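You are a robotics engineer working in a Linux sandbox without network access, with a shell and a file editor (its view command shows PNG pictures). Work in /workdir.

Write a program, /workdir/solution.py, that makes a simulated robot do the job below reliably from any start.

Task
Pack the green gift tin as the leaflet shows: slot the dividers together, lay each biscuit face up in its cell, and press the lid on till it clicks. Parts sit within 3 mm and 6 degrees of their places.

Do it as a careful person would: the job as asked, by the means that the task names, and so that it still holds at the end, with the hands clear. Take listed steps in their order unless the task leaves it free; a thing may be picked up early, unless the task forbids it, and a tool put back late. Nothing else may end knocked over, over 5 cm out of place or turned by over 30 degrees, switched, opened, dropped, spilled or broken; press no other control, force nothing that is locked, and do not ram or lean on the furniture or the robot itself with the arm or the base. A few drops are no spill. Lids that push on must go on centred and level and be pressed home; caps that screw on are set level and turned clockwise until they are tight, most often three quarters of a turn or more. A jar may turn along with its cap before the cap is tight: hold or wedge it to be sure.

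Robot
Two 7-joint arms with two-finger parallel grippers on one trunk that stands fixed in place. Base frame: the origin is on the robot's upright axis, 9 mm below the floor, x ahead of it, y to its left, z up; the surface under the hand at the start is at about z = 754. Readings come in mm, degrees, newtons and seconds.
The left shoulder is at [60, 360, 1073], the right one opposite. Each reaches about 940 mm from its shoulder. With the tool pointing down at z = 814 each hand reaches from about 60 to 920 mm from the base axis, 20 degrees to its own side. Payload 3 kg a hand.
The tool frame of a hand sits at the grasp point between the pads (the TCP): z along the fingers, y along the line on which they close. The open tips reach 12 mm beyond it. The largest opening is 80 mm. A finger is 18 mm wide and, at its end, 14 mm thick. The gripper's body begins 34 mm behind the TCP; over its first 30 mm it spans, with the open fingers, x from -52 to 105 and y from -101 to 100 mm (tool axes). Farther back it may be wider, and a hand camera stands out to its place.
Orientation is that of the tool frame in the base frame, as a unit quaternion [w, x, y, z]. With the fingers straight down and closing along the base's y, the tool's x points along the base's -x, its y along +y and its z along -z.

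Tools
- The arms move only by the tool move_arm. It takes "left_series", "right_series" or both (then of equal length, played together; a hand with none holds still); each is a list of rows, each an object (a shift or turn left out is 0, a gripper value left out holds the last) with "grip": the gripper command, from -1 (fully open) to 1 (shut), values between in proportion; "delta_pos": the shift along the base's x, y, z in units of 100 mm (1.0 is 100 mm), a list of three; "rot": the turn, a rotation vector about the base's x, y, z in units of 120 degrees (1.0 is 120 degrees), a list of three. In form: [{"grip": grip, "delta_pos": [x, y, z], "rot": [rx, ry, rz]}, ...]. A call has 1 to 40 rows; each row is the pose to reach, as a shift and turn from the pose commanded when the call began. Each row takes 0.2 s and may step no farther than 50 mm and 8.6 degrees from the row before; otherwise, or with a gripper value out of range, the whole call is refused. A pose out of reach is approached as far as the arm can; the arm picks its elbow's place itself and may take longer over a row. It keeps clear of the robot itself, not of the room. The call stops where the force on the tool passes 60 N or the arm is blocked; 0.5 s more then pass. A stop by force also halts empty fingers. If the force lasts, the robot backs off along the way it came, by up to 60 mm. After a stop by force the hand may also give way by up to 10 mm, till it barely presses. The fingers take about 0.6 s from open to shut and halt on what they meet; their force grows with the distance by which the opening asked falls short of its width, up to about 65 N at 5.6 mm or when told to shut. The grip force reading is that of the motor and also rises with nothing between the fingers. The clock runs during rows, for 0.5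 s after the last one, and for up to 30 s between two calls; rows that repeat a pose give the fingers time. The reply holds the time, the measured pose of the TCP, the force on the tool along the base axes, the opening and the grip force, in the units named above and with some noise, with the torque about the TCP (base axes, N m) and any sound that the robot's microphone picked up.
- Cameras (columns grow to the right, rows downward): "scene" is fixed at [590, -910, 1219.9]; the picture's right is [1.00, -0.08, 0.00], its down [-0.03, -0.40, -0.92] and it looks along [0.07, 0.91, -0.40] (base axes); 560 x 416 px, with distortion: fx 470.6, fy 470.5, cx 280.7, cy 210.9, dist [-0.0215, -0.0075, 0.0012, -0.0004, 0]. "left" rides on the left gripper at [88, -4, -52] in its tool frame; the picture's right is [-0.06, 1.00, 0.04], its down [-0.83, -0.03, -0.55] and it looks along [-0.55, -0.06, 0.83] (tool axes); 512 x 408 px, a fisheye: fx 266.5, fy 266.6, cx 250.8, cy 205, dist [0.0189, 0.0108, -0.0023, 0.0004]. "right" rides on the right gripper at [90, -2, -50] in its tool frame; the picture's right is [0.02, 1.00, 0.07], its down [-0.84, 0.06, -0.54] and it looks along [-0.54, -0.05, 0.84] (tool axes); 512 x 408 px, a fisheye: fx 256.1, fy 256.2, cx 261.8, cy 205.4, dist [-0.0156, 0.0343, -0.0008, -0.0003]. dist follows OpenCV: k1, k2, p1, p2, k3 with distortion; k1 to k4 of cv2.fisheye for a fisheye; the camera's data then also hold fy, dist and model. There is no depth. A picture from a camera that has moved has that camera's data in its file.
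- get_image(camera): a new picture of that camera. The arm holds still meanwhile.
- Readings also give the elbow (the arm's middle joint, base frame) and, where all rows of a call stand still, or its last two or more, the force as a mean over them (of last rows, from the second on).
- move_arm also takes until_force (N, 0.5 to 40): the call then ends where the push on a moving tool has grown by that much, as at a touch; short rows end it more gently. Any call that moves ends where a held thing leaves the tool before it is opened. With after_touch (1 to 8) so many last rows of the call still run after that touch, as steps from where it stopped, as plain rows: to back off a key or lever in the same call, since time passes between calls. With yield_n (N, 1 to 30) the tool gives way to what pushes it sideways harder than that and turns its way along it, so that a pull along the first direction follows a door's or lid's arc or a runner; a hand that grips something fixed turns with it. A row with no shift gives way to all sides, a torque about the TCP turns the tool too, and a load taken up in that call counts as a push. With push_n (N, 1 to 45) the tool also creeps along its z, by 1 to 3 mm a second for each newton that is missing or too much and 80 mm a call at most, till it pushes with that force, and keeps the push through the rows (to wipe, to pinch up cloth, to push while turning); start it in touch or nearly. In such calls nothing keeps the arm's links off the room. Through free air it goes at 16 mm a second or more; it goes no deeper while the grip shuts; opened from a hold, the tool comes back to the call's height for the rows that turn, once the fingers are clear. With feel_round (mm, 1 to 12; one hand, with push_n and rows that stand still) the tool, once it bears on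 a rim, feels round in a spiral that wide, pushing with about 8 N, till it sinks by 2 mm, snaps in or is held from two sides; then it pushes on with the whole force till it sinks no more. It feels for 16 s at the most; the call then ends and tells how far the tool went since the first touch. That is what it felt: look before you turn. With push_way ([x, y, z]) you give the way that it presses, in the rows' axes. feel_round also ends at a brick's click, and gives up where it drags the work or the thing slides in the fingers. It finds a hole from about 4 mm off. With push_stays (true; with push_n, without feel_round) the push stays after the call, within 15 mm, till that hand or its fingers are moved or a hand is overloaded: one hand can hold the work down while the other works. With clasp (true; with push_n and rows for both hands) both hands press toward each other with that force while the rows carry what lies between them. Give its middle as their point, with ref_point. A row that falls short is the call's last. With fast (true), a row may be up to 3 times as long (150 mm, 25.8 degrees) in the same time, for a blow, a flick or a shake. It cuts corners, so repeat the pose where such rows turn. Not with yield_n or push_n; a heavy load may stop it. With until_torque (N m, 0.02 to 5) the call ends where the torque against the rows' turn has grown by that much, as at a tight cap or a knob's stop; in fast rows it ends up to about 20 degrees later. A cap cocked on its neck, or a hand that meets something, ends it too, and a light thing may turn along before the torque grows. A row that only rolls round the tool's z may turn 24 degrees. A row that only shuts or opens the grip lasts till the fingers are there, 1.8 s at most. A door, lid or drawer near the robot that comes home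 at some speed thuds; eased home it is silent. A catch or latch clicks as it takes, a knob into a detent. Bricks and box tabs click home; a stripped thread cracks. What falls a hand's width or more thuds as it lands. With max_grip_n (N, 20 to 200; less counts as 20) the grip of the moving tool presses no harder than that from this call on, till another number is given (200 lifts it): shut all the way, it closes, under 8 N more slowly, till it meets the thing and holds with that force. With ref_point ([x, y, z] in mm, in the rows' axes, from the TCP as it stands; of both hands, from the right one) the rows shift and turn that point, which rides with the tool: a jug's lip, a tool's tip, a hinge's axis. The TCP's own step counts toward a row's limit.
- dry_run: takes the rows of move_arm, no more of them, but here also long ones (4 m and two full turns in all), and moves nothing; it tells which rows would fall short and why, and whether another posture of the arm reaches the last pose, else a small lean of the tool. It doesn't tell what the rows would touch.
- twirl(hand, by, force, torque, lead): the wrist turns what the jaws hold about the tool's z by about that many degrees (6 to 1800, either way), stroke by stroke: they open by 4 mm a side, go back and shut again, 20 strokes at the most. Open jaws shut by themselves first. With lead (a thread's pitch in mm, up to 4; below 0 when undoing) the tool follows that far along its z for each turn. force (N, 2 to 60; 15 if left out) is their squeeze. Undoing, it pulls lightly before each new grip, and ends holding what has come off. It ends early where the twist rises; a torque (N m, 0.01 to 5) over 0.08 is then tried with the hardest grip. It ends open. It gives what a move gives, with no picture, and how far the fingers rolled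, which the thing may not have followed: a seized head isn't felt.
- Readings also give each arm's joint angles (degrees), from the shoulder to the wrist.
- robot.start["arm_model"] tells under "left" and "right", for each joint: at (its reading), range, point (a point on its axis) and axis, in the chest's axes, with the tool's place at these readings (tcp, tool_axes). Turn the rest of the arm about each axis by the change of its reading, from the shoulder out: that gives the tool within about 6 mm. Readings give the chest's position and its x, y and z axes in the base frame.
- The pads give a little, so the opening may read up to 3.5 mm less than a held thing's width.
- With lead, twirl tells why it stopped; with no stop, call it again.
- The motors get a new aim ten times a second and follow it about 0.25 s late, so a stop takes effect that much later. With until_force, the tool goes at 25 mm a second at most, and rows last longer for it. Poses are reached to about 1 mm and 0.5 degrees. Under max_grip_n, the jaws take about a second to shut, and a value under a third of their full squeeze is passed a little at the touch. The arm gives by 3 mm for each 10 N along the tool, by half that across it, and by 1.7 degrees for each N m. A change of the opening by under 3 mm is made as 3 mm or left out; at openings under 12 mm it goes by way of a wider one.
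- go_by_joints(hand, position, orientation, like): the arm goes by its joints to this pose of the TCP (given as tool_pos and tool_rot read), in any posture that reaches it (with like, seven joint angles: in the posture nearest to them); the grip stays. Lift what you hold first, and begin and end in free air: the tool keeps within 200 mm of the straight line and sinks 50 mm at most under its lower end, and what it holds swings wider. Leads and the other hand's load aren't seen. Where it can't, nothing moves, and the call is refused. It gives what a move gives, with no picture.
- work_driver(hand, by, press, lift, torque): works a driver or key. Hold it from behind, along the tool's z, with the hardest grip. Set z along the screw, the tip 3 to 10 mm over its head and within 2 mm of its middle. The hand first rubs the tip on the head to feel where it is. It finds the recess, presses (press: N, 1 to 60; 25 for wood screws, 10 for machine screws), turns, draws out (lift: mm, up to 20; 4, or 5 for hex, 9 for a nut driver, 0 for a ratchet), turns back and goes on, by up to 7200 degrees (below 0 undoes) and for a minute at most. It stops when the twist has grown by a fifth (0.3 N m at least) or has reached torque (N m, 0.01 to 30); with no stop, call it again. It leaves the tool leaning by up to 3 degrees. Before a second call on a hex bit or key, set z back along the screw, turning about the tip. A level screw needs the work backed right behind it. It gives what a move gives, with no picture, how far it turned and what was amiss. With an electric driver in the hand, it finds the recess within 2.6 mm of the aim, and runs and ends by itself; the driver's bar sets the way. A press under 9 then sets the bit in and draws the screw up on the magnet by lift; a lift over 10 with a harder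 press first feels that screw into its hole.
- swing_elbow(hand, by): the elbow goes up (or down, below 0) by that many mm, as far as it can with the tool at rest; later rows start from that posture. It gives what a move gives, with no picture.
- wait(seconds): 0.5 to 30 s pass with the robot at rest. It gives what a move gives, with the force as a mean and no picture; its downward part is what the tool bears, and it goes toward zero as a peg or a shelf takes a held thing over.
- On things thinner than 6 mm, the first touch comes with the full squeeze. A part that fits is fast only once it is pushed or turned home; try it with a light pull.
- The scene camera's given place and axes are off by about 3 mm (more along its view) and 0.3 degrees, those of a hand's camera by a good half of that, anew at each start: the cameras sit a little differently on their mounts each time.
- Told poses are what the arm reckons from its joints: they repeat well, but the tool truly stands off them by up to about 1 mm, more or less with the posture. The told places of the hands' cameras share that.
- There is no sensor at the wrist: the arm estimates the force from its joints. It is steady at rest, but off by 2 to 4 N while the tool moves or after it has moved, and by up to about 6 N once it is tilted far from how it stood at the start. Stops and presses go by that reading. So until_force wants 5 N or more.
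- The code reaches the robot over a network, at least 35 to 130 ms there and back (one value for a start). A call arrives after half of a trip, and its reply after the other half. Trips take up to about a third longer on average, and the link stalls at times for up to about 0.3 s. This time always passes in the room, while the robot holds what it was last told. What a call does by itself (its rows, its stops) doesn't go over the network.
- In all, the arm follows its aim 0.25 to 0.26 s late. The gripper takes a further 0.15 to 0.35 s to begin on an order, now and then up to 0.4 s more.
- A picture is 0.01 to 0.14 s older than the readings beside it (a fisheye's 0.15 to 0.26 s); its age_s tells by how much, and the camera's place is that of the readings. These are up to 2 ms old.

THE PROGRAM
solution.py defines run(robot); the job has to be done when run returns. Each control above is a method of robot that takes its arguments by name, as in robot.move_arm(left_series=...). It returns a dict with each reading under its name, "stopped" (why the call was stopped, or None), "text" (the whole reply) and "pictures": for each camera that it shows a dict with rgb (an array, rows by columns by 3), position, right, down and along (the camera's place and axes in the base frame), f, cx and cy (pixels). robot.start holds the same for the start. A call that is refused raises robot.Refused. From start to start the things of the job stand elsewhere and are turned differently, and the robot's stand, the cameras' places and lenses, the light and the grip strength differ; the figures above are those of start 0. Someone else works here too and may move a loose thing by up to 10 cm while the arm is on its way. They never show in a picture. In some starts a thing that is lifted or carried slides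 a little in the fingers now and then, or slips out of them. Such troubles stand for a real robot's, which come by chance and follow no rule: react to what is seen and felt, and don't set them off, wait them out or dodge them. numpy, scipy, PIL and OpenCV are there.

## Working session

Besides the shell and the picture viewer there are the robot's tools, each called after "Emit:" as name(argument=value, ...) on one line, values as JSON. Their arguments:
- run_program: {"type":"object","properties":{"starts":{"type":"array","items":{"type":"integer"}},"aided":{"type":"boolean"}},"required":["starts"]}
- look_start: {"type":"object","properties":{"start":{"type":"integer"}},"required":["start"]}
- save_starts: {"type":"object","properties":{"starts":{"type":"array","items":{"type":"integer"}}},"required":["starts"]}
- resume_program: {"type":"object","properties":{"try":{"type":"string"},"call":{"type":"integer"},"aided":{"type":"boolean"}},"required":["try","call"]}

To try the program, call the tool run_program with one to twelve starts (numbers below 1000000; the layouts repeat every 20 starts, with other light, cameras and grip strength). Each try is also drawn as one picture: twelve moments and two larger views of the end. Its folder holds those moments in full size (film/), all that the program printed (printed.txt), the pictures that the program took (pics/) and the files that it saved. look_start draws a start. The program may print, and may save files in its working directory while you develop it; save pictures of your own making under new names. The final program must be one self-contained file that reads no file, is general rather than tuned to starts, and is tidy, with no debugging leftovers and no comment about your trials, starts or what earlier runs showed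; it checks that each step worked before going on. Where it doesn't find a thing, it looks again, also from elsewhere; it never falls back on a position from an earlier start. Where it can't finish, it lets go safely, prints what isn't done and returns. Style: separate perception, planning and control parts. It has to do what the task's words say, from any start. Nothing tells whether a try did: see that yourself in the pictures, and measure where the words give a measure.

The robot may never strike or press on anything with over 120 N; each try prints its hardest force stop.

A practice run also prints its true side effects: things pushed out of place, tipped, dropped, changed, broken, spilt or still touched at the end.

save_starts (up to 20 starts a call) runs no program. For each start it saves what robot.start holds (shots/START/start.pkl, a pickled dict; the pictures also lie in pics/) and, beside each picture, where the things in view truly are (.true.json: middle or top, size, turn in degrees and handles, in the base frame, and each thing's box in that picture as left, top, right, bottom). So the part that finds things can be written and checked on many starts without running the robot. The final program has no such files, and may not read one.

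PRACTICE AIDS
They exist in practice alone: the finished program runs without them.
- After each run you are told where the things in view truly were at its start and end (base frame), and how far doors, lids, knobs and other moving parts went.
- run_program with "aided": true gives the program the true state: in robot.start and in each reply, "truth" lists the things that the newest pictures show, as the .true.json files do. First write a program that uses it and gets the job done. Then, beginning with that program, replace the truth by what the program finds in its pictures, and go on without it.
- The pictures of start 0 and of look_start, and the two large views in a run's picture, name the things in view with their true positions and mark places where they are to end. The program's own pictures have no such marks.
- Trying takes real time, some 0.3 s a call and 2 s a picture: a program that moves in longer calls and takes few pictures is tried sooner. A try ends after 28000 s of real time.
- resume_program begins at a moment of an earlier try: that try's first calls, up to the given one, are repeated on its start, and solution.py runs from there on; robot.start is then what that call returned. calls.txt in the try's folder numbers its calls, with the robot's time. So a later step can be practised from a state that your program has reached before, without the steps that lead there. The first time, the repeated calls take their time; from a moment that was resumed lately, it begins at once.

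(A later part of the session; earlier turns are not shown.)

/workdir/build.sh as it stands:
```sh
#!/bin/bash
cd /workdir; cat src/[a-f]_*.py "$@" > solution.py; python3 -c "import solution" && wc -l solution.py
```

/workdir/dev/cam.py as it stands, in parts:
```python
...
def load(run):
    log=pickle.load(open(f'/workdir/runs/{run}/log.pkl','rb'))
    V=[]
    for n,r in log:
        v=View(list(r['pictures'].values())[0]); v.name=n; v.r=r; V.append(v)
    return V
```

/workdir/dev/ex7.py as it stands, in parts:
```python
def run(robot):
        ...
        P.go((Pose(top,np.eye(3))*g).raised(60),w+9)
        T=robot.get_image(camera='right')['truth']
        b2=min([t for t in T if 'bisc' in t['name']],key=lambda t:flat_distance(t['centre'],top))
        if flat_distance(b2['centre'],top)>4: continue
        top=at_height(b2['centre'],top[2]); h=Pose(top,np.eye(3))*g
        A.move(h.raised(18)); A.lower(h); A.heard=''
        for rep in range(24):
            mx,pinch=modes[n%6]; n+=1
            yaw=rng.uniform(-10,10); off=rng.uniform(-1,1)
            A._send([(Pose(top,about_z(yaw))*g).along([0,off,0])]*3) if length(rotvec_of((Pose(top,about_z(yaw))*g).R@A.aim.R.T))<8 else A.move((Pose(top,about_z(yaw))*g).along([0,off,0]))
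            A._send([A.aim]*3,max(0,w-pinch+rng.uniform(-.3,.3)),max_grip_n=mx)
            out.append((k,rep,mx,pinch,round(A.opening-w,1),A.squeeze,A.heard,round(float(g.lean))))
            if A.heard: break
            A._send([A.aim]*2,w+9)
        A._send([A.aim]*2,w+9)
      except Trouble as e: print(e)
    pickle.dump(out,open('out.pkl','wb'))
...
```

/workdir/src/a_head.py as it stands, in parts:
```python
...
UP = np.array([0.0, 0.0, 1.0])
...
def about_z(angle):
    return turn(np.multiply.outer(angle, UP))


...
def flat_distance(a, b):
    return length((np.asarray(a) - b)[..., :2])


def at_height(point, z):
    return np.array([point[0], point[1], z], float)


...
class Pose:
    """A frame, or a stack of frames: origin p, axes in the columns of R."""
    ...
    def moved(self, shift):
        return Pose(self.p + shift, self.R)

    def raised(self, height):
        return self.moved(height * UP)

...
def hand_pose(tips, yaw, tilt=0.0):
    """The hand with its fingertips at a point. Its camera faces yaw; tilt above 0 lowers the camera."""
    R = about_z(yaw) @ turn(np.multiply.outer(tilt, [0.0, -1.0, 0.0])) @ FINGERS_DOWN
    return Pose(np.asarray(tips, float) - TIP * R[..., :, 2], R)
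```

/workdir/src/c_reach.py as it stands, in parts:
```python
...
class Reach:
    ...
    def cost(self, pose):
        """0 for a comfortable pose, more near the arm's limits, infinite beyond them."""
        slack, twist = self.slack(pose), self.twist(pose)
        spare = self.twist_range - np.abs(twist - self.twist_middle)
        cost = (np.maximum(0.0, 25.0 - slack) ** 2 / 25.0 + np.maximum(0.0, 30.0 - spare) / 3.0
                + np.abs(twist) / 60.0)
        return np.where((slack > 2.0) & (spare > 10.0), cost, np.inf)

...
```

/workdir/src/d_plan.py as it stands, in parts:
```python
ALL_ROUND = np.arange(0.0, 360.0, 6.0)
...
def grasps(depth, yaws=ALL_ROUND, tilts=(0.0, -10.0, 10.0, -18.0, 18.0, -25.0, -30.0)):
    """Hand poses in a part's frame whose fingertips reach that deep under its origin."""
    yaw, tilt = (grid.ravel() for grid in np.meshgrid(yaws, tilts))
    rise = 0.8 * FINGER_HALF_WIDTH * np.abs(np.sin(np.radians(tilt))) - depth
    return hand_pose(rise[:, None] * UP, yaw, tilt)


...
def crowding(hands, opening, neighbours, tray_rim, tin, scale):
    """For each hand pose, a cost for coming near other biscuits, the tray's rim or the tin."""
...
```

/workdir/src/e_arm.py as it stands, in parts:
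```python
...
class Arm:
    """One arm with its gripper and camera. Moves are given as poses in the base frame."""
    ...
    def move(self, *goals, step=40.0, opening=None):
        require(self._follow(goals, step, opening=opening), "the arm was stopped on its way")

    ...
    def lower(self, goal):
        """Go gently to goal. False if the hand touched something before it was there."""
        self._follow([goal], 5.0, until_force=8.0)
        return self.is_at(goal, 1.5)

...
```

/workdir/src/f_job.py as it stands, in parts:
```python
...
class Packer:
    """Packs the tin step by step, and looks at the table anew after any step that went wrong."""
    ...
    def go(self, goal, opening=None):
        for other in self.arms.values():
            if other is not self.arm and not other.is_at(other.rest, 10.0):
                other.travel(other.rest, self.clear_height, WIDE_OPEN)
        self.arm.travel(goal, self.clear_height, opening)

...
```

```bash
cd /workdir && cat > dev/g.py <<'EOF'
import pickle,glob,sys,numpy as np,collections
D=collections.defaultdict(list)
for f in sorted(glob.glob(f'runs/{sys.argv[1]}_*/out.pkl')):
    o=pickle.load(open(f,'rb'))
    print(f,[x for x in o if x[6]])
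    for x in o: D[x[2:4]].append(x)
for k,v in sorted(D.items()):
    sq=np.array([x[5] for x in v if not x[6]]); op=np.array([x[4] for x in v if not x[6]])
    print(k,len(v),'broke',sum(bool(x[6]) for x in v),'sq',np.percentile(sq,[0,10,50,90,100]).round(1),'op',np.percentile(op,[0,10,50,90,100]).round(1))
EOF
python3 dev/g.py 017; python3 - <<'EOF'
import pickle
for r in ('204','6'):
    o=pickle.load(open(f'/workdir/runs/017_start{r}/out.pkl','rb'))
    for k in sorted({x[0] for x in o}): print(r,k,[x[7] for x in o if x[0]==k][0],' '.join('%d/%g:%.1f:%.0f%s'%(x[2],x[3],x[4],x[5],x[6]) for x in o if x[0]==k))
EOF
```

```text
runs/017_start101/out.pkl [(0, 3, 23, 99, -40.6, 24.4, 'crash', 0), (2, 5, 23, 99, -12.2, 0.0, 'crash', 18), (3, 0, 20, 5.0, -5.3, 0.1, 'crash', 0), (4, 4, 23, 99, -0.3, 22.2, 'crash', 10), (5, 18, 20, 5.0, -0.7, 18.8, 'crash', 18), (8, 16, 23, 99, -0.7, 22.0, 'crash', 18)]
runs/017_start112/out.pkl [(0, 5, 200, 3.0, -4.2, 0.0, 'crash', 0), (1, 5, 200, 3.0, -4.5, 0.0, 'crash', 10), (2, 5, 200, 3.0, -4.8, 0.0, 'crash', 18), (3, 4, 200, 2.2, -0.6, 24.3, 'crash', 0), (4, 0, 200, 3.0, -0.6, 25.1, 'crash', 10), (5, 2, 23, 99, -0.6, 19.3, 'crash', 18), (7, 2, 200, 3.0, -0.6, 25.8, 'crash', 10), (8, 5, 200, 3.0, -0.6, 25.5, 'crash', 18)]
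runs/017_start204/out.pkl [(0, 0, 23, 99, -10.2, 0.0, 'crash', 0), (1, 2, 200, 3.0, -2.2, 0.1, 'crash', 10), (2, 2, 23, 99, -14.0, 0.0, 'crash', 18), (3, 20, 200, 3.0, -0.7, 22.4, 'crash', 0), (4, 17, 200, 3.0, -0.3, 22.4, 'crash', 10), (5, 17, 200, 3.0, -0.5, 26.2, 'crash', 18)]
runs/017_start6/out.pkl [(0, 1, 23, 99, -6.1, 0.1, 'crash', 0), (1, 0, 20, 5.0, -6.3, 0.1, 'crash', 10), (2, 0, 200, 2.2, -1.7, 1.7, 'crash', 18), (4, 2, 20, 99, -0.4, 19.1, 'crash', 10), (6, 0, 23, 99, -0.8, 18.3, 'crash', 0)]
(20, 3.0) 50 broke 0 sq [ 0.   9.4 13.8 17.8 19. ] op [-3.3 -0.8 -0.6 -0.3  0. ]
(20, 5.0) 50 broke 3 sq [ 0.  16.5 17.8 18.7 19.3] op [-5.7 -1.  -0.4 -0.3 -0.2]
(20, 99) 51 broke 1 sq [ 0.1 16.9 18.  18.9 19.4] op [-45.5  -1.   -0.6  -0.3  -0.2]
(23, 99) 52 broke 9 sq [ 1.7 18.5 20.3 21.9 23.1] op [-45.5  -1.   -0.7  -0.4  -0.3]
(200, 2.2) 50 broke 2 sq [ 0.   3.5  9.4 15.  19.3] op [-2.2 -0.9 -0.3  0.   0.1]
(200, 3.0) 51 broke 10 sq [ 0.   8.3 12.4 18.  22.7] op [-3.3 -0.8 -0.6 -0.2 -0.2]
204 0 0 23/99:-10.2:0crash
204 1 10 20/5:-0.6:18 200/2.2:-0.4:14 200/3:-2.2:0crash
204 2 18 20/3:-0.5:18 20/99:-0.8:17 23/99:-14.0:0crash
204 3 0 20/5:-0.2:18 200/2.2:-0.3:14 200/3:-0.8:18 20/3:-0.6:18 20/99:-0.2:18 23/99:-0.4:20 20/5:-0.7:17 200/2.2:-0.7:14 200/3:-0.4:18 20/3:-0.6:18 20/99:-0.8:18 23/99:-0.6:20 20/5:-0.2:18 200/2.2:0.1:13 200/3:-0.7:22 20/3:-0.3:18 20/99:-0.8:17 23/99:-0.5:20 20/5:-0.3:17 200/2.2:-0.2:14 200/3:-0.7:22crash
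204 4 10 20/3:-0.7:18 20/99:-0.5:18 23/99:-0.5:20 20/5:-0.2:18 200/2.2:-0.3:18 200/3:-0.7:18 20/3:-0.3:16 20/99:-0.8:18 23/99:-0.3:20 20/5:-0.2:18 200/2.2:-0.5:8 200/3:-0.6:22 20/3:-0.5:18 20/99:-0.3:18 23/99:-0.4:20 20/5:-0.4:18 200/2.2:-0.4:13 200/3:-0.3:22crash
204 5 18 20/3:-0.8:18 20/99:-0.8:18 23/99:-0.5:20 20/5:-0.3:17 200/2.2:-0.4:17 200/3:-0.4:23 20/3:-0.8:18 20/99:-0.3:18 23/99:-0.9:23 20/5:-0.5:17 200/2.2:-0.2:14 200/3:-0.8:18 20/3:-0.6:18 20/99:-0.3:18 23/99:-0.3:23 20/5:-0.4:17 200/2.2:-0.2:14 200/3:-0.5:26crash
6 0 0 20/99:-0.4:18 23/99:-6.1:0crash
6 1 10 20/5:-6.3:0crash
6 2 18 200/2.2:-1.7:2crash
6 3 0 200/3:-0.4:10 20/3:-0.4:13 20/99:-0.4:18 23/99:-0.4:19 20/5:-0.4:18 200/2.2:0.0:7 200/3:-0.2:12 20/3:-0.4:10 20/99:-0.4:18 23/99:-0.4:19 20/5:-0.4:18 200/2.2:-0.4:7 200/3:-0.4:9 20/3:-0.4:9 20/99:-0.4:19 23/99:-0.4:22 20/5:-0.8:19 200/2.2:0.0:8 200/3:-0.2:12 20/3:-0.4:12 20/99:-0.6:18 23/99:-0.8:19 20/5:-0.4:18 200/2.2:0.0:9
6 4 10 200/3:-0.2:12 20/3:-0.2:12 20/99:-0.4:19crash
6 5 18 23/99:-45.5:7 20/5:-3.5:0 200/2.2:-1.5:0 200/3:-2.6:0 20/3:-2.6:0 20/99:-45.5:6 23/99:-45.5:11 20/5:-5.7:0 200/2.2:-1.7:0 200/3:-2.6:0 20/3:-2.6:0 20/99:-45.5:0 23/99:-45.5:7 20/5:-4.8:0 200/2.2:-1.9:0 200/3:-2.8:0 20/3:-2.8:0 20/99:-45.5:0 23/99:-45.5:2 20/5:-3.3:0 200/2.2:-2.2:0 200/3:-3.3:0 20/3:-3.3:0 20/99:-45.5:3
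6 6 0 23/99:-0.8:18crash
6 7 10 20/5:-0.6:18 200/2.2:-0.2:5 200/3:-0.2:12 20/3:-0.4:12 20/99:-0.6:18 23/99:-0.8:19 20/5:-0.4:18 200/2.2:0.0:9 200/3:-0.6:12 20/3:-0.4:10 20/99:-0.4:19 23/99:-0.8:20 20/5:-0.4:18 200/2.2:-0.2:8 200/3:-0.4:8 20/3:-0.2:12 20/99:-0.4:18 23/99:-0.8:19 20/5:-0.4:19 200/2.2:-0.4:6 200/3:-0.4:10 20/3:-0.4:10 20/99:-0.4:18 23/99:-0.6:22
6 8 18 20/5:-0.8:19 200/2.2:-0.4:4 200/3:-0.4:9 20/3:-0.4:10 20/99:-0.8:18 23/99:-0.4:22 20/5:-0.4:19 200/2.2:-0.4:7 200/3:-0.4:10 20/3:-0.4:10 20/99:-0.4:18 23/99:-0.4:22 20/5:-0.4:18 200/2.2:0.0:10 200/3:-0.2:13 20/3:-0.4:10 20/99:-0.6:18 23/99:-0.6:21 20/5:-0.6:18 200/2.2:-0.4:7 200/3:-0.4:9 20/3:-0.2:12 20/99:-0.4:18 23/99:-0.4:19
```

```bash
cd /workdir && python3 - <<'EOF'
import pickle,glob,numpy as np
for f in sorted(glob.glob('runs/01[23]_*/rec.pkl')):
    log=pickle.load(open(f,'rb')); s=[t for l in log for t in l[2].get('truth') or [] if 'green gift' in t['name']][0]['size'][0]/194; w=45.5*s; o=[]; free=[]
    for i,(n,kw,r,tag) in enumerate(log):
        if n!='move_arm' or 'right_series' not in kw: continue
        g=kw['right_series'][-1].get('grip')
        if g is None: continue
        a=40*(1-g)
        if abs(a-w+2.2)<.5 and len(kw['right_series'])<5: o.append('%.1f:%.0f%s'%(r['right_grip_width']-w,r['right_grasp_force'],r.get('heard') or ''))
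        elif w+2<a<75: free.append(r['right_grip_width']-a)
    print(f[5:17],'%.1f'%w,'free %.2f±%.2f'%(np.mean(free),np.std(free)),*o)
EOF
```

```text
012_start100 45.5 free 0.10±0.19 -0.5:4 -0.1:6 -0.1:5 -0.1:5 -0.5:4 -0.5:4 -0.1:6 -0.1:4
012_start101 42.9 free 0.02±0.19 -0.7:11 -0.7:10 -0.7:8 -0.7:8 -0.7:7 -0.3:8 -0.3:8 -0.3:8 -0.7:7
012_start102 45.5 free -0.02±0.24 0.0:5 0.1:4 0.1:5 0.1:5 0.0:4 -0.2:6 -0.1:5
012_start103 45.7 free 0.02±0.11 -0.6:12 -0.4:10 -0.6:8 -0.4:10 -0.4:9 -0.4:9 -0.6:8 -0.2:11 -0.2:10
012_start104 47.8 free -0.02±0.22 -0.5:6 -0.7:8 -0.1:7 -0.7:7
012_start105 48.3 free nan±nan
012_start107 43.9 free -0.13±0.22 -0.8:11 -0.8:12 -0.8:9 -0.5:12 -0.5:16 -0.5:12
012_start108 43.9 free nan±nan
012_start109 42.2 free -0.02±0.21 -0.9:10 -0.5:14 -0.5:12 -0.5:15 -0.5:12 -0.5:12
012_start110 45.7 free nan±nan
013_start111 44.8 free -0.02±0.22 -0.3:14 -0.6:10 -0.6:14 -0.6:14 -0.3:14 -0.3:15 -0.3:9 -0.3:15
013_start112 43.2 free 0.35±0.17 -0.6:10 -3.3:0crash
013_start113 46.7 free nan±nan
013_start114 49.0 free 0.08±0.21 -0.6:10 -0.3:9 -0.0:10 -0.3:10 -0.0:10 -0.6:10 -0.3:10
013_start115 47.8 free -0.10±0.22 -0.2:10 -0.2:13 -0.2:12 -0.2:11 -0.2:14 -0.4:12 -0.7:12 -0.4:9
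013_start116 42.7 free -0.04±0.19 -0.3:15 -0.8:15 -0.5:15 -0.6:14 -0.6:15 -0.5:15
013_start117 45.0 free 0.14±0.35 -0.5:15 -0.5:16
013_start119 43.6 free 0.07±0.21 -0.3:9 -0.3:8 -0.0:9 -0.0:10 -0.0:10 -0.3:7 -0.0:10 -0.3:7 -0.0:10
numpy/_core/fromnumeric.py:3860: RuntimeWarning: Mean of empty slice.
  return _methods._mean(a, axis=axis, dtype=dtype,
numpy/_core/_methods.py:144: RuntimeWarning: invalid value encountered in scalar divide
  ret = ret.dtype.type(ret / rcount)
numpy/_core/_methods.py:222: RuntimeWarning: Degrees of freedom <= 0 for slice
  ret = _var(a, axis=axis, dtype=dtype, out=out, ddof=ddof,
numpy/_core/_methods.py:180: RuntimeWarning: invalid value encountered in divide
  arrmean = um.true_divide(arrmean, div, out=arrmean,
numpy/_core/_methods.py:214: RuntimeWarning: invalid value encountered in scalar divide
  ret = ret.dtype.type(ret / rcount)
```

```bash
cd /workdir && sed -i 's/modes=\[.*\]$/modes=[(20,1.7),(20,2.1),(20,2.5),(20,2.9),(20,3.4),(20,99)]/; s/off=rng.uniform(-1,1)/off=rng.uniform(-1.5,1.5)/; s/rng.uniform(-.3,.3)/rng.uniform(-.2,.2)/' dev/ex7.py && ./build.sh dev/ex7.py
```

```text
1319 solution.py
```

Emit:
run_program(starts=[204,112,6,102,116,107], aided=true)

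```text
start 204: the program ran to its end; ended at 579 s after 396 calls; force stops 0; side effects: none; picture: runs/018_start204/film.png
truly, at the start (base frame, mm): green gift tin middle [758.0, 178.0, 762.0], turned 26.0 degrees; card divider middle [568.0, 475.0, 763.0], turned 94.0 degrees; card divider middle [602.0, 478.0, 763.0], turned 94.0 degrees; card divider middle [637.0, 480.0, 763.0], turned 94.0 degrees; card divider middle [671.0, 483.0, 763.0], turned 94.0 degrees; chocolate sandwich biscuit middle [666.0, -89.0, 753.0], turned 24.0 degrees; chocolate sandwich biscuit middle [715.0, -136.0, 753.0], turned -87.0 degrees; chocolate sandwich biscuit middle [810.0, -191.0, 753.0], turned -66.0 degrees; chocolate sandwich biscuit middle [864.0, -110.0, 753.0], turned 16.0 degrees; apricot sandwich biscuit middle [707.0, -229.0, 753.0], turned -150.0 degrees; apricot sandwich biscuit middle [846.0, 9.0, 753.0], turned 87.0 degrees; apricot sandwich biscuit middle [790.0, -105.0, 753.0], turned -54.0 degrees; apricot sandwich biscuit middle [910.0, -157.0, 753.0], turned 3.0 degrees; raspberry sandwich biscuit middle [744.0, -64.0, 753.0], turned 116.0 degrees; gift tin lid middle [819.0, 586.0, 773.0], turned -7.0 degrees; small baking tray middle [784.0, -125.0, 747.0], turned -69.0 degrees
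truly, at the end (base frame, mm): green gift tin middle [758.0, 178.0, 762.0], turned 26.0 degrees; card divider middle [568.0, 475.0, 763.0], turned 94.0 degrees; card divider middle [602.0, 478.0, 763.0], turned 94.0 degrees; card divider middle [637.0, 480.0, 763.0], turned 94.0 degrees; card divider middle [671.0, 483.0, 763.0], turned 94.0 degrees; chocolate sandwich biscuit middle [667.0, -89.0, 753.0], turned 20.0 degrees; chocolate sandwich biscuit middle [716.0, -135.0, 753.0], turned -85.0 degrees; chocolate sandwich biscuit middle [812.0, -193.0, 753.0], turned -65.0 degrees; chocolate sandwich biscuit middle [864.0, -110.0, 753.0], turned 16.0 degrees; apricot sandwich biscuit middle [707.0, -189.0, 769.0], turned 139.0 degrees; apricot sandwich biscuit middle [846.0, 9.0, 753.0], turned 87.0 degrees; apricot sandwich biscuit middle [791.0, -105.0, 753.0], turned -56.0 degrees; apricot sandwich biscuit middle [910.0, -157.0, 753.0], turned 3.0 degrees; raspberry sandwich biscuit middle [744.0, -65.0, 753.0], turned 114.0 degrees; gift tin lid middle [819.0, 586.0, 773.0], turned -7.0 degrees; small baking tray middle [784.0, -125.0, 747.0], turned -69.0 degrees

start 112: the program ran to its end; ended at 837 s after 564 calls; force stops 0; side effects: linzer apricot broken; linzer raspberry broken; picture: runs/018_start112/film.png
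truly, at the start (base frame, mm): green gift tin middle [698.0, 232.0, 756.0], turned -101.0 degrees; card divider middle [441.0, 521.0, 757.0], turned 88.0 degrees; card divider middle [472.0, 519.0, 757.0], turned 88.0 degrees; card divider middle [504.0, 518.0, 757.0], turned 88.0 degrees; card divider middle [535.0, 517.0, 757.0], turned 88.0 degrees; chocolate sandwich biscuit middle [594.0, -53.0, 748.0], turned -111.0 degrees; chocolate sandwich biscuit middle [564.0, -153.0, 748.0], turned 99.0 degrees; chocolate sandwich biscuit middle [668.0, -226.0, 748.0], turned 59.0 degrees; chocolate sandwich biscuit middle [762.0, -121.0, 748.0], turned -16.0 degrees; apricot sandwich biscuit middle [597.0, -198.0, 748.0], turned 151.0 degrees; apricot sandwich biscuit middle [740.0, -38.0, 748.0], turned 77.0 degrees; apricot sandwich biscuit middle [679.0, -152.0, 748.0], turned 173.0 degrees; apricot sandwich biscuit middle [744.0, -209.0, 748.0], turned -156.0 degrees; raspberry sandwich biscuit middle [653.0, -61.0, 748.0], turned 80.0 degrees; gift tin lid middle [660.0, 513.0, 767.0], turned 88.0 degrees; small baking tray middle [669.0, -128.0, 743.0], turned -89.0 degrees
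truly, at the end (base frame, mm): green gift tin middle [698.0, 232.0, 756.0], turned -101.0 degrees; card divider middle [441.0, 521.0, 757.0], turned 88.0 degrees; card divider middle [472.0, 519.0, 757.0], turned 88.0 degrees; card divider middle [504.0, 518.0, 757.0], turned 88.0 degrees; card divider middle [535.0, 517.0, 757.0], turned 88.0 degrees; chocolate sandwich biscuit middle [593.0, -53.0, 748.0], turned -111.0 degrees; chocolate sandwich biscuit middle [563.0, -154.0, 748.0], turned 97.0 degrees; chocolate sandwich biscuit middle [667.0, -225.0, 748.0], turned 59.0 degrees; chocolate sandwich biscuit middle [733.0, -139.0, 748.0], turned -7.0 degrees; apricot sandwich biscuit middle [596.0, -199.0, 748.0], turned 151.0 degrees; apricot sandwich biscuit middle [738.0, -38.0, 748.0], turned 79.0 degrees; apricot sandwich biscuit middle [679.0, -152.0, 748.0], turned 172.0 degrees; apricot sandwich biscuit middle [-10988.0, 21164.0, -60001.0], turned -156.0 degrees; raspberry sandwich biscuit middle [-11107.0, 22156.0, -60001.0], turned 80.0 degrees; gift tin lid middle [660.0, 513.0, 767.0], turned 88.0 degrees; small baking tray middle [667.0, -128.0, 743.0], turned -89.0 degrees

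start 6: the program ran to its end; ended at 742 s after 518 calls; force stops 1, the hardest at 183 N; side effects: linzer apricot broken; linzer apricot broken; linzer raspberry broken; picture: runs/018_start6/film.png
truly, at the start (base frame, mm): green gift tin middle [662.0, -14.0, 759.0], turned 14.0 degrees; card divider middle [476.0, 244.0, 760.0], turned 93.0 degrees; card divider middle [509.0, 245.0, 760.0], turned 93.0 degrees; card divider middle [542.0, 247.0, 760.0], turned 93.0 degrees; card divider middle [575.0, 248.0, 760.0], turned 93.0 degrees; chocolate sandwich biscuit middle [524.0, -263.0, 751.0], turned 107.0 degrees; chocolate sandwich biscuit middle [556.0, -316.0, 751.0], turned -83.0 degrees; chocolate sandwich biscuit middle [619.0, -431.0, 751.0], turned 141.0 degrees; chocolate sandwich biscuit middle [738.0, -328.0, 751.0], turned 166.0 degrees; apricot sandwich biscuit middle [736.0, -253.0, 751.0], turned 106.0 degrees; apricot sandwich biscuit middle [631.0, -243.0, 751.0], turned -48.0 degrees; apricot sandwich biscuit middle [627.0, -355.0, 751.0], turned 57.0 degrees; apricot sandwich biscuit middle [697.0, -422.0, 751.0], turned 116.0 degrees; raspberry sandwich biscuit middle [546.0, -417.0, 751.0], turned 86.0 degrees; gift tin lid middle [707.0, 254.0, 771.0], turned 93.0 degrees; divider board middle [634.0, 251.0, 746.0], turned -87.0 degrees
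truly, at the end (base frame, mm): green gift tin middle [662.0, -14.0, 759.0], turned 14.0 degrees; card divider middle [476.0, 244.0, 760.0], turned 93.0 degrees; card divider middle [509.0, 245.0, 760.0], turned 93.0 degrees; card divider middle [542.0, 247.0, 760.0], turned 93.0 degrees; card divider middle [575.0, 248.0, 760.0], turned 93.0 degrees; chocolate sandwich biscuit middle [526.0, -262.0, 751.0], turned 106.0 degrees; chocolate sandwich biscuit middle [558.0, -316.0, 751.0], turned -84.0 degrees; chocolate sandwich biscuit middle [623.0, -433.0, 751.0], turned 139.0 degrees; chocolate sandwich biscuit middle [739.0, -328.0, 751.0], turned 164.0 degrees; apricot sandwich biscuit middle [738.0, -253.0, 751.0], turned 106.0 degrees; apricot sandwich biscuit middle [-9123.0, 19875.0, -59998.0], turned -55.0 degrees; apricot sandwich biscuit middle [-9159.0, 20874.0, -59998.0], turned 56.0 degrees; apricot sandwich biscuit middle [698.0, -421.0, 751.0], turned 115.0 degrees; raspberry sandwich biscuit middle [-9229.0, 22873.0, -59998.0], turned 86.0 degrees; gift tin lid middle [707.0, 254.0, 771.0], turned 93.0 degrees; small baking tray middle [640.0, -337.0, 746.0], turned -94.0 degrees

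start 102: the program ran to its end; ended at 118 s after 83 calls; force stops 0; side effects: linzer chocolate broken; linzer chocolate broken; linzer apricot broken; picture: runs/018_start102/film.png
truly, at the start (base frame, mm): green gift tin middle [608.0, 166.0, 763.0], turned -36.0 degrees; card divider middle [482.0, 454.0, 764.0], turned 89.0 degrees; card divider middle [515.0, 453.0, 764.0], turned 89.0 degrees; card divider middle [548.0, 452.0, 764.0], turned 89.0 degrees; card divider middle [581.0, 451.0, 764.0], turned 89.0 degrees; chocolate sandwich biscuit middle [506.0, -91.0, 755.0], turned 104.0 degrees; chocolate sandwich biscuit middle [494.0, -200.0, 755.0], turned -70.0 degrees; chocolate sandwich biscuit middle [596.0, -264.0, 755.0], turned 155.0 degrees; chocolate sandwich biscuit middle [707.0, -231.0, 755.0], turned 145.0 degrees; apricot sandwich biscuit middle [516.0, -257.0, 755.0], turned 82.0 degrees; apricot sandwich biscuit middle [608.0, -140.0, 755.0], turned 135.0 degrees; apricot sandwich biscuit middle [616.0, -207.0, 755.0], turned -52.0 degrees; apricot sandwich biscuit middle [671.0, -285.0, 755.0], turned -73.0 degrees; raspberry sandwich biscuit middle [703.0, -148.0, 755.0], turned -72.0 degrees; gift tin lid middle [781.0, 520.0, 771.0], turned -125.0 degrees; divider board middle [640.0, 450.0, 750.0], turned -91.0 degrees
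truly, at the end (base frame, mm): green gift tin middle [608.0, 166.0, 763.0], turned -36.0 degrees; card divider middle [482.0, 454.0, 764.0], turned 89.0 degrees; card divider middle [515.0, 453.0, 764.0], turned 89.0 degrees; card divider middle [548.0, 452.0, 764.0], turned 89.0 degrees; card divider middle [581.0, 451.0, 764.0], turned 89.0 degrees; chocolate sandwich biscuit middle [-8106.0, 15508.0, -59994.0], turned 119.0 degrees; chocolate sandwich biscuit middle [-8085.0, 16507.0, -59994.0], turned -69.0 degrees; chocolate sandwich biscuit middle [609.0, -285.0, 755.0], turned 154.0 degrees; chocolate sandwich biscuit middle [721.0, -253.0, 755.0], turned 143.0 degrees; apricot sandwich biscuit middle [-8023.0, 19507.0, -59994.0], turned 82.0 degrees; apricot sandwich biscuit middle [623.0, -163.0, 755.0], turned 134.0 degrees; apricot sandwich biscuit middle [629.0, -228.0, 755.0], turned -52.0 degrees; apricot sandwich biscuit middle [683.0, -307.0, 755.0], turned -73.0 degrees; raspberry sandwich biscuit middle [718.0, -171.0, 755.0], turned -72.0 degrees; gift tin lid middle [781.0, 520.0, 771.0], turned -125.0 degrees; small baking tray middle [620.0, -223.0, 749.0], turned -97.0 degrees

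start 116: the program ran to its end; ended at 154 s after 104 calls; force stops 0; side effects: none; picture: runs/018_start116/film.png
truly, at the start (base frame, mm): green gift tin middle [622.0, 94.0, 756.0], turned 143.0 degrees; card divider middle [535.0, 459.0, 757.0], turned 74.0 degrees; card divider middle [564.0, 450.0, 757.0], turned 74.0 degrees; card divider middle [594.0, 441.0, 757.0], turned 74.0 degrees; card divider middle [624.0, 433.0, 757.0], turned 74.0 degrees; chocolate sandwich biscuit middle [703.0, -285.0, 749.0], turned -112.0 degrees; chocolate sandwich biscuit middle [538.0, -313.0, 749.0], turned 87.0 degrees; chocolate sandwich biscuit middle [610.0, -136.0, 749.0], turned -138.0 degrees; chocolate sandwich biscuit middle [701.0, -198.0, 749.0], turned 19.0 degrees; apricot sandwich biscuit middle [529.0, -233.0, 749.0], turned 133.0 degrees; apricot sandwich biscuit middle [613.0, -306.0, 749.0], turned 50.0 degrees; apricot sandwich biscuit middle [619.0, -211.0, 749.0], turned 143.0 degrees; apricot sandwich biscuit middle [728.0, -147.0, 749.0], turned 132.0 degrees; raspberry sandwich biscuit middle [547.0, -139.0, 749.0], turned -169.0 degrees; gift tin lid middle [843.0, 398.0, 765.0], turned 51.0 degrees; small baking tray middle [631.0, -212.0, 744.0], turned -87.0 degrees
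truly, at the end (base frame, mm): green gift tin middle [622.0, 94.0, 756.0], turned 143.0 degrees; card divider middle [535.0, 459.0, 757.0], turned 74.0 degrees; card divider middle [564.0, 450.0, 757.0], turned 74.0 degrees; card divider middle [594.0, 441.0, 757.0], turned 74.0 degrees; card divider middle [624.0, 433.0, 757.0], turned 74.0 degrees; chocolate sandwich biscuit middle [704.0, -254.0, 749.0], turned -113.0 degrees; chocolate sandwich biscuit middle [580.0, -223.0, 749.0], turned 85.0 degrees; chocolate sandwich biscuit middle [609.0, -107.0, 749.0], turned -138.0 degrees; chocolate sandwich biscuit middle [701.0, -167.0, 749.0], turned 19.0 degrees; apricot sandwich biscuit middle [530.0, -206.0, 749.0], turned 133.0 degrees; apricot sandwich biscuit middle [614.0, -279.0, 749.0], turned 49.0 degrees; apricot sandwich biscuit middle [619.0, -183.0, 749.0], turned 142.0 degrees; apricot sandwich biscuit middle [728.0, -116.0, 749.0], turned 136.0 degrees; raspberry sandwich biscuit middle [546.0, -111.0, 749.0], turned -167.0 degrees; gift tin lid middle [843.0, 398.0, 765.0], turned 51.0 degrees; small baking tray middle [635.0, -177.0, 744.0], turned -89.0 degrees

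start 107: the program ran to its end; ended at 701 s after 486 calls; force stops 0; side effects: linzer chocolate broken; linzer chocolate broken; linzer apricot broken; linzer apricot broken; linzer apricot broken; picture: runs/018_start107/film.png
truly, at the start (base frame, mm): green gift tin middle [558.0, 169.0, 769.0], turned 0.0 degrees; card divider middle [404.0, 444.0, 770.0], turned 106.0 degrees; card divider middle [435.0, 452.0, 770.0], turned 105.0 degrees; card divider middle [466.0, 460.0, 770.0], turned 105.0 degrees; card divider middle [496.0, 469.0, 770.0], turned 105.0 degrees; chocolate sandwich biscuit middle [502.0, -92.0, 762.0], turned -115.0 degrees; chocolate sandwich biscuit middle [502.0, -153.0, 762.0], turned -42.0 degrees; chocolate sandwich biscuit middle [631.0, -225.0, 762.0], turned 10.0 degrees; chocolate sandwich biscuit middle [599.0, -147.0, 762.0], turned 11.0 degrees; apricot sandwich biscuit middle [530.0, -269.0, 761.0], turned -71.0 degrees; apricot sandwich biscuit middle [599.0, -42.0, 761.0], turned 1.0 degrees; apricot sandwich biscuit middle [690.0, -147.0, 761.0], turned 18.0 degrees; apricot sandwich biscuit middle [709.0, -56.0, 761.0], turned -46.0 degrees; raspberry sandwich biscuit middle [701.0, -215.0, 761.0], turned 149.0 degrees; gift tin lid middle [622.0, 486.0, 781.0], turned 106.0 degrees; divider board middle [551.0, 484.0, 757.0], turned -75.0 degrees
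truly, at the end (base frame, mm): green gift tin middle [558.0, 169.0, 769.0], turned 0.0 degrees; card divider middle [404.0, 444.0, 770.0], turned 106.0 degrees; card divider middle [435.0, 452.0, 770.0], turned 105.0 degrees; card divider middle [466.0, 460.0, 770.0], turned 105.0 degrees; card divider middle [496.0, 469.0, 770.0], turned 105.0 degrees; chocolate sandwich biscuit middle [-10150.0, 14246.0, -59987.0], turned -116.0 degrees; chocolate sandwich biscuit middle [502.0, -154.0, 762.0], turned -43.0 degrees; chocolate sandwich biscuit middle [-10380.0, 16233.0, -59987.0], turned 10.0 degrees; chocolate sandwich biscuit middle [597.0, -147.0, 762.0], turned 10.0 degrees; apricot sandwich biscuit middle [-10610.0, 18220.0, -59988.0], turned -70.0 degrees; apricot sandwich biscuit middle [600.0, -41.0, 761.0], turned 2.0 degrees; apricot sandwich biscuit middle [690.0, -150.0, 761.0], turned 18.0 degrees; apricot sandwich biscuit middle [709.0, -56.0, 761.0], turned -45.0 degrees; raspberry sandwich biscuit middle [702.0, -216.0, 761.0], turned 151.0 degrees; gift tin lid middle [622.0, 486.0, 781.0], turned 106.0 degrees; small baking tray middle [617.0, -146.0, 756.0], turned -82.0 degrees
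```

```bash
cd /workdir && python3 dev/g.py 018
```

```text
runs/018_start102/out.pkl [(0, 3, 20, 99, -37.8, 22.3, 'crash', 0), (1, 5, 20, 99, -38.2, 22.3, 'crash', 10), (2, 5, 20, 99, -38.2, 22.2, 'crash', 18)]
runs/018_start107/out.pkl [(0, 12, 20, 99, -9.5, 0.0, 'crash', 0), (2, 9, 20, 2.9, -5.3, 0.0, 'crash', 18), (4, 7, 20, 99, -11.1, 0.0, 'crash', 10), (5, 9, 20, 2.9, -0.2, 21.6, 'crash', 18), (7, 7, 20, 99, -0.5, 21.1, 'crash', 10)]
runs/018_start112/out.pkl [(5, 0, 20, 2.5, -3.6, 0.1, 'crash', 18), (6, 0, 20, 2.9, -3.3, 0.0, 'crash', 0)]
runs/018_start116/out.pkl []
runs/018_start204/out.pkl []
runs/018_start6/out.pkl [(1, 2, 20, 99, -24.8, 0.1, 'crash', 10), (4, 5, 20, 99, -24.4, 0.0, 'crash', 10), (5, 0, 20, 1.7, -1.3, 0.3, 'crash', 18)]
(20, 1.7) 104 broke 1 sq [ 0.   4.3 11.7 15.8 17. ] op [-3.  -0.6 -0.3  0.   0.3]
(20, 2.1) 103 broke 0 sq [ 0.   5.2 13.1 17.2 18.4] op [-3.  -0.7 -0.4 -0.2  0.3]
(20, 2.5) 105 broke 1 sq [ 0.   5.9 16.1 17.9 21.2] op [-3.  -0.9 -0.4 -0.2  0.1]
(20, 2.9) 106 broke 3 sq [ 0.   7.  16.5 18.1 21.3] op [-3.6 -0.9 -0.4 -0.2 -0.2]
(20, 3.4) 105 broke 0 sq [ 0.   8.9 16.8 18.6 21.9] op [-3.5 -0.9 -0.5 -0.2  0.1]
(20, 99) 106 broke 8 sq [10.  16.5 17.9 19.1 38.3] op [-43.2  -0.9  -0.6  -0.3  -0.2]
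```

```bash
cd /workdir && head -12 runs/018_start6/calls.txt | cut -c1-200; grep -n -i -E "stop|crash|force" runs/018_start{6,112,116,102}/calls.txt | cut -c1-220 | head -30; cat runs/018_start{6,116,102,204}/printed.txt
```

```text
1 3.8 s move_arm
2 6.4 s move_arm
3 6.5 s get_image
4 9.5 s move_arm
5 9.6 s get_image
6 10.8 s move_arm
7 12.7 s move_arm
8 13.9 s move_arm
9 15.7 s move_arm
10 17.1 s move_arm
11 18.3 s move_arm
12 20.1 s move_arm
```

View /workdir/runs/018_start116/film.png

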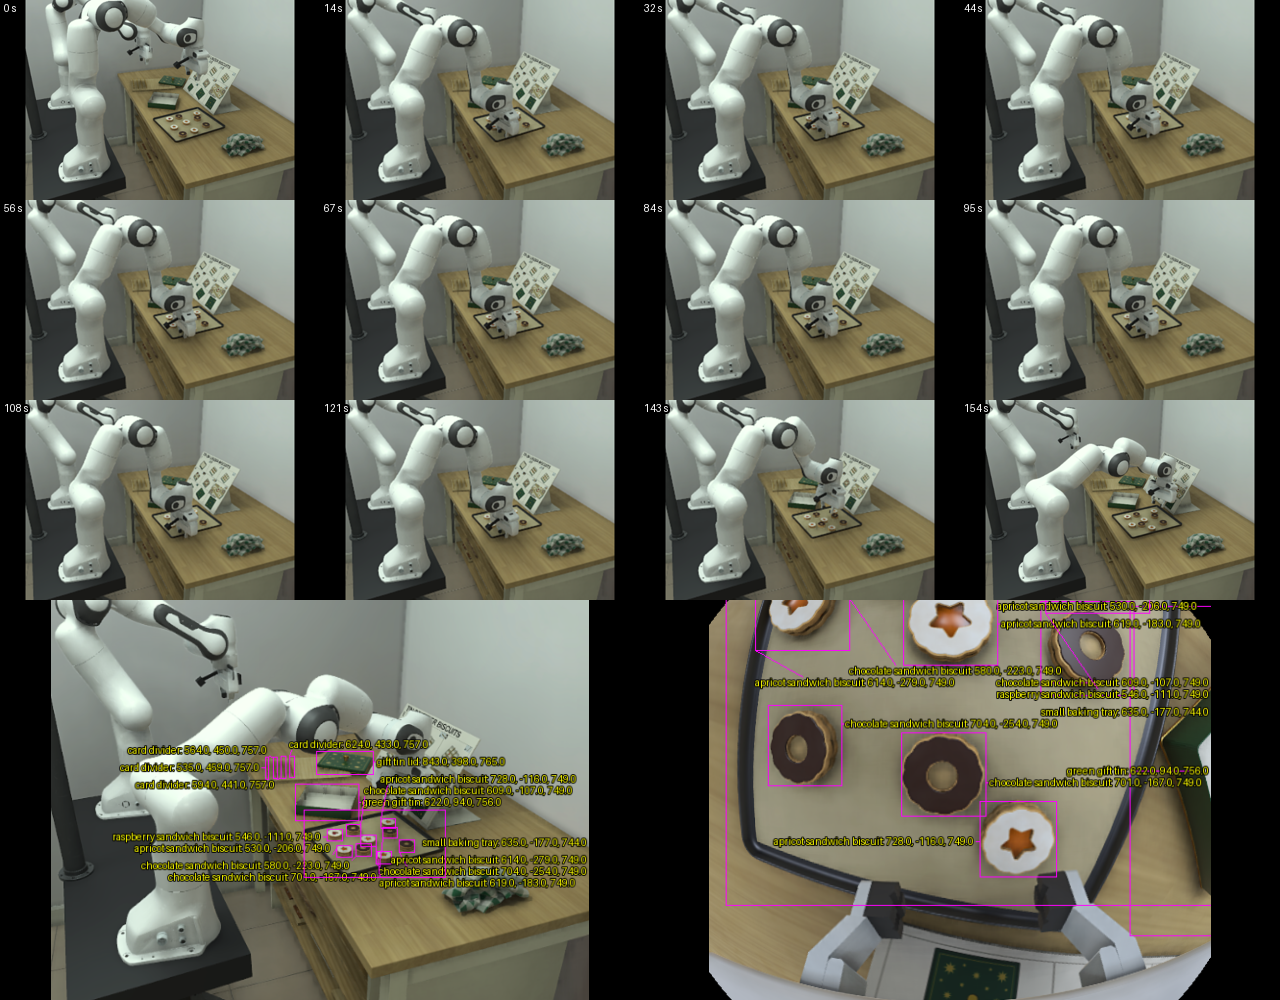

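```bash
cd /workdir && cat > dev/ex8.py <<'EOF'

def run(robot):
    import pickle
    P=Packer(robot); A=P.arm=P.arms['right']; out=[]; rng=np.random.default_rng(int(robot.start['left_tool_pos'][0]*10))
    P.go(hand_pose([660,-200,1070],0,-10)); T=robot.get_image(camera='right')['truth']
    B=sorted([t for t in T if 'bisc' in t['name']],key=lambda t:flat_distance(t['centre'],A.reach.shoulder))
    tin=[t for t in T+robot.start['truth'] if 'green gift' in t['name']][0]
    s=tin['size'][0]/194; w=45.5*s; P.table=tin['foot_top_z'][0]
    tinp=Pose(at_height(tin['centre'],tin['foot_top_z'][1]),about_z(tin['yaw']))
    modes=[(c,p) for p in (2.0,2.9) for c in ('y','mid','x','fresh')]
    n=int(rng.integers(8))
    for k,b in enumerate(B):
      try:
        top=at_height(b['centre'],b['foot_top_z'][1])
        opt=grasps(11*s,ALL_ROUND,[(0.,-10.,-18.)[k%3]])
        hs=Pose(top,np.eye(3))*opt
        c=A.reach.cost(hs.raised(20))+crowding(hs,w+9,[at_height(o['centre'],o['foot_top_z'][1]) for o in B if o is not b],np.zeros((0,3)),tinp,s)
        if not np.isfinite(c.min()): continue
        g=opt[c.argmin()]
        P.go((Pose(top,np.eye(3))*g).raised(32),w+9)
        def now(): return at_height(min([t for t in REC.log[-1][2]['truth'] if 'bisc' in t['name']],key=lambda t:flat_distance(t['centre'],top))['centre'],top[2])
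        robot.get_image(camera='right')
        if flat_distance(now(),top)>35: continue
        top=now(); h=Pose(top,np.eye(3))*g
        A.move(h.raised(18))
        if not A.lower(h): continue
        A.heard=''
        for rep in range(20):
            cond,pinch=modes[n%8]; n+=1
            off=3.3*(1 if (top-now())@h.R[:,1]>0 else -1)
            if cond!='mid': h2=(Pose(now(),np.eye(3))*g).moved((cond=='y')*off*h.R[:,1]+(cond=='x')*rng.choice([-3.5,3.5])*np.cross(UP,h.R[:,1]))
            elif rep==0: h2=h
            if cond=='fresh': A.move(h2.raised(18)); A.lower(h2)
            else: A._send([h2]*2)
            A._send([A.aim]*3,w-pinch+rng.uniform(-.2,.2),max_grip_n=20)
            out.append((k,rep,cond,pinch,round(A.opening-w,1),A.squeeze,A.heard,round(float(g.lean)),len(REC.log)-1))
            if A.heard: break
            A._send([A.aim]*2,w+9)
        A._send([A.aim]*2,w+9)
      except Trouble as e: print(e)
    pickle.dump(out,open('out.pkl','wb'))
_s=Arm._send
def _send(self,*a,**k):
    try: return _s(self,*a,**k)
    except Trouble: return 'left'
Arm._send=_send
EOF
./build.sh dev/ex8.py dev/rec.py
```

```text
1397 solution.py
```

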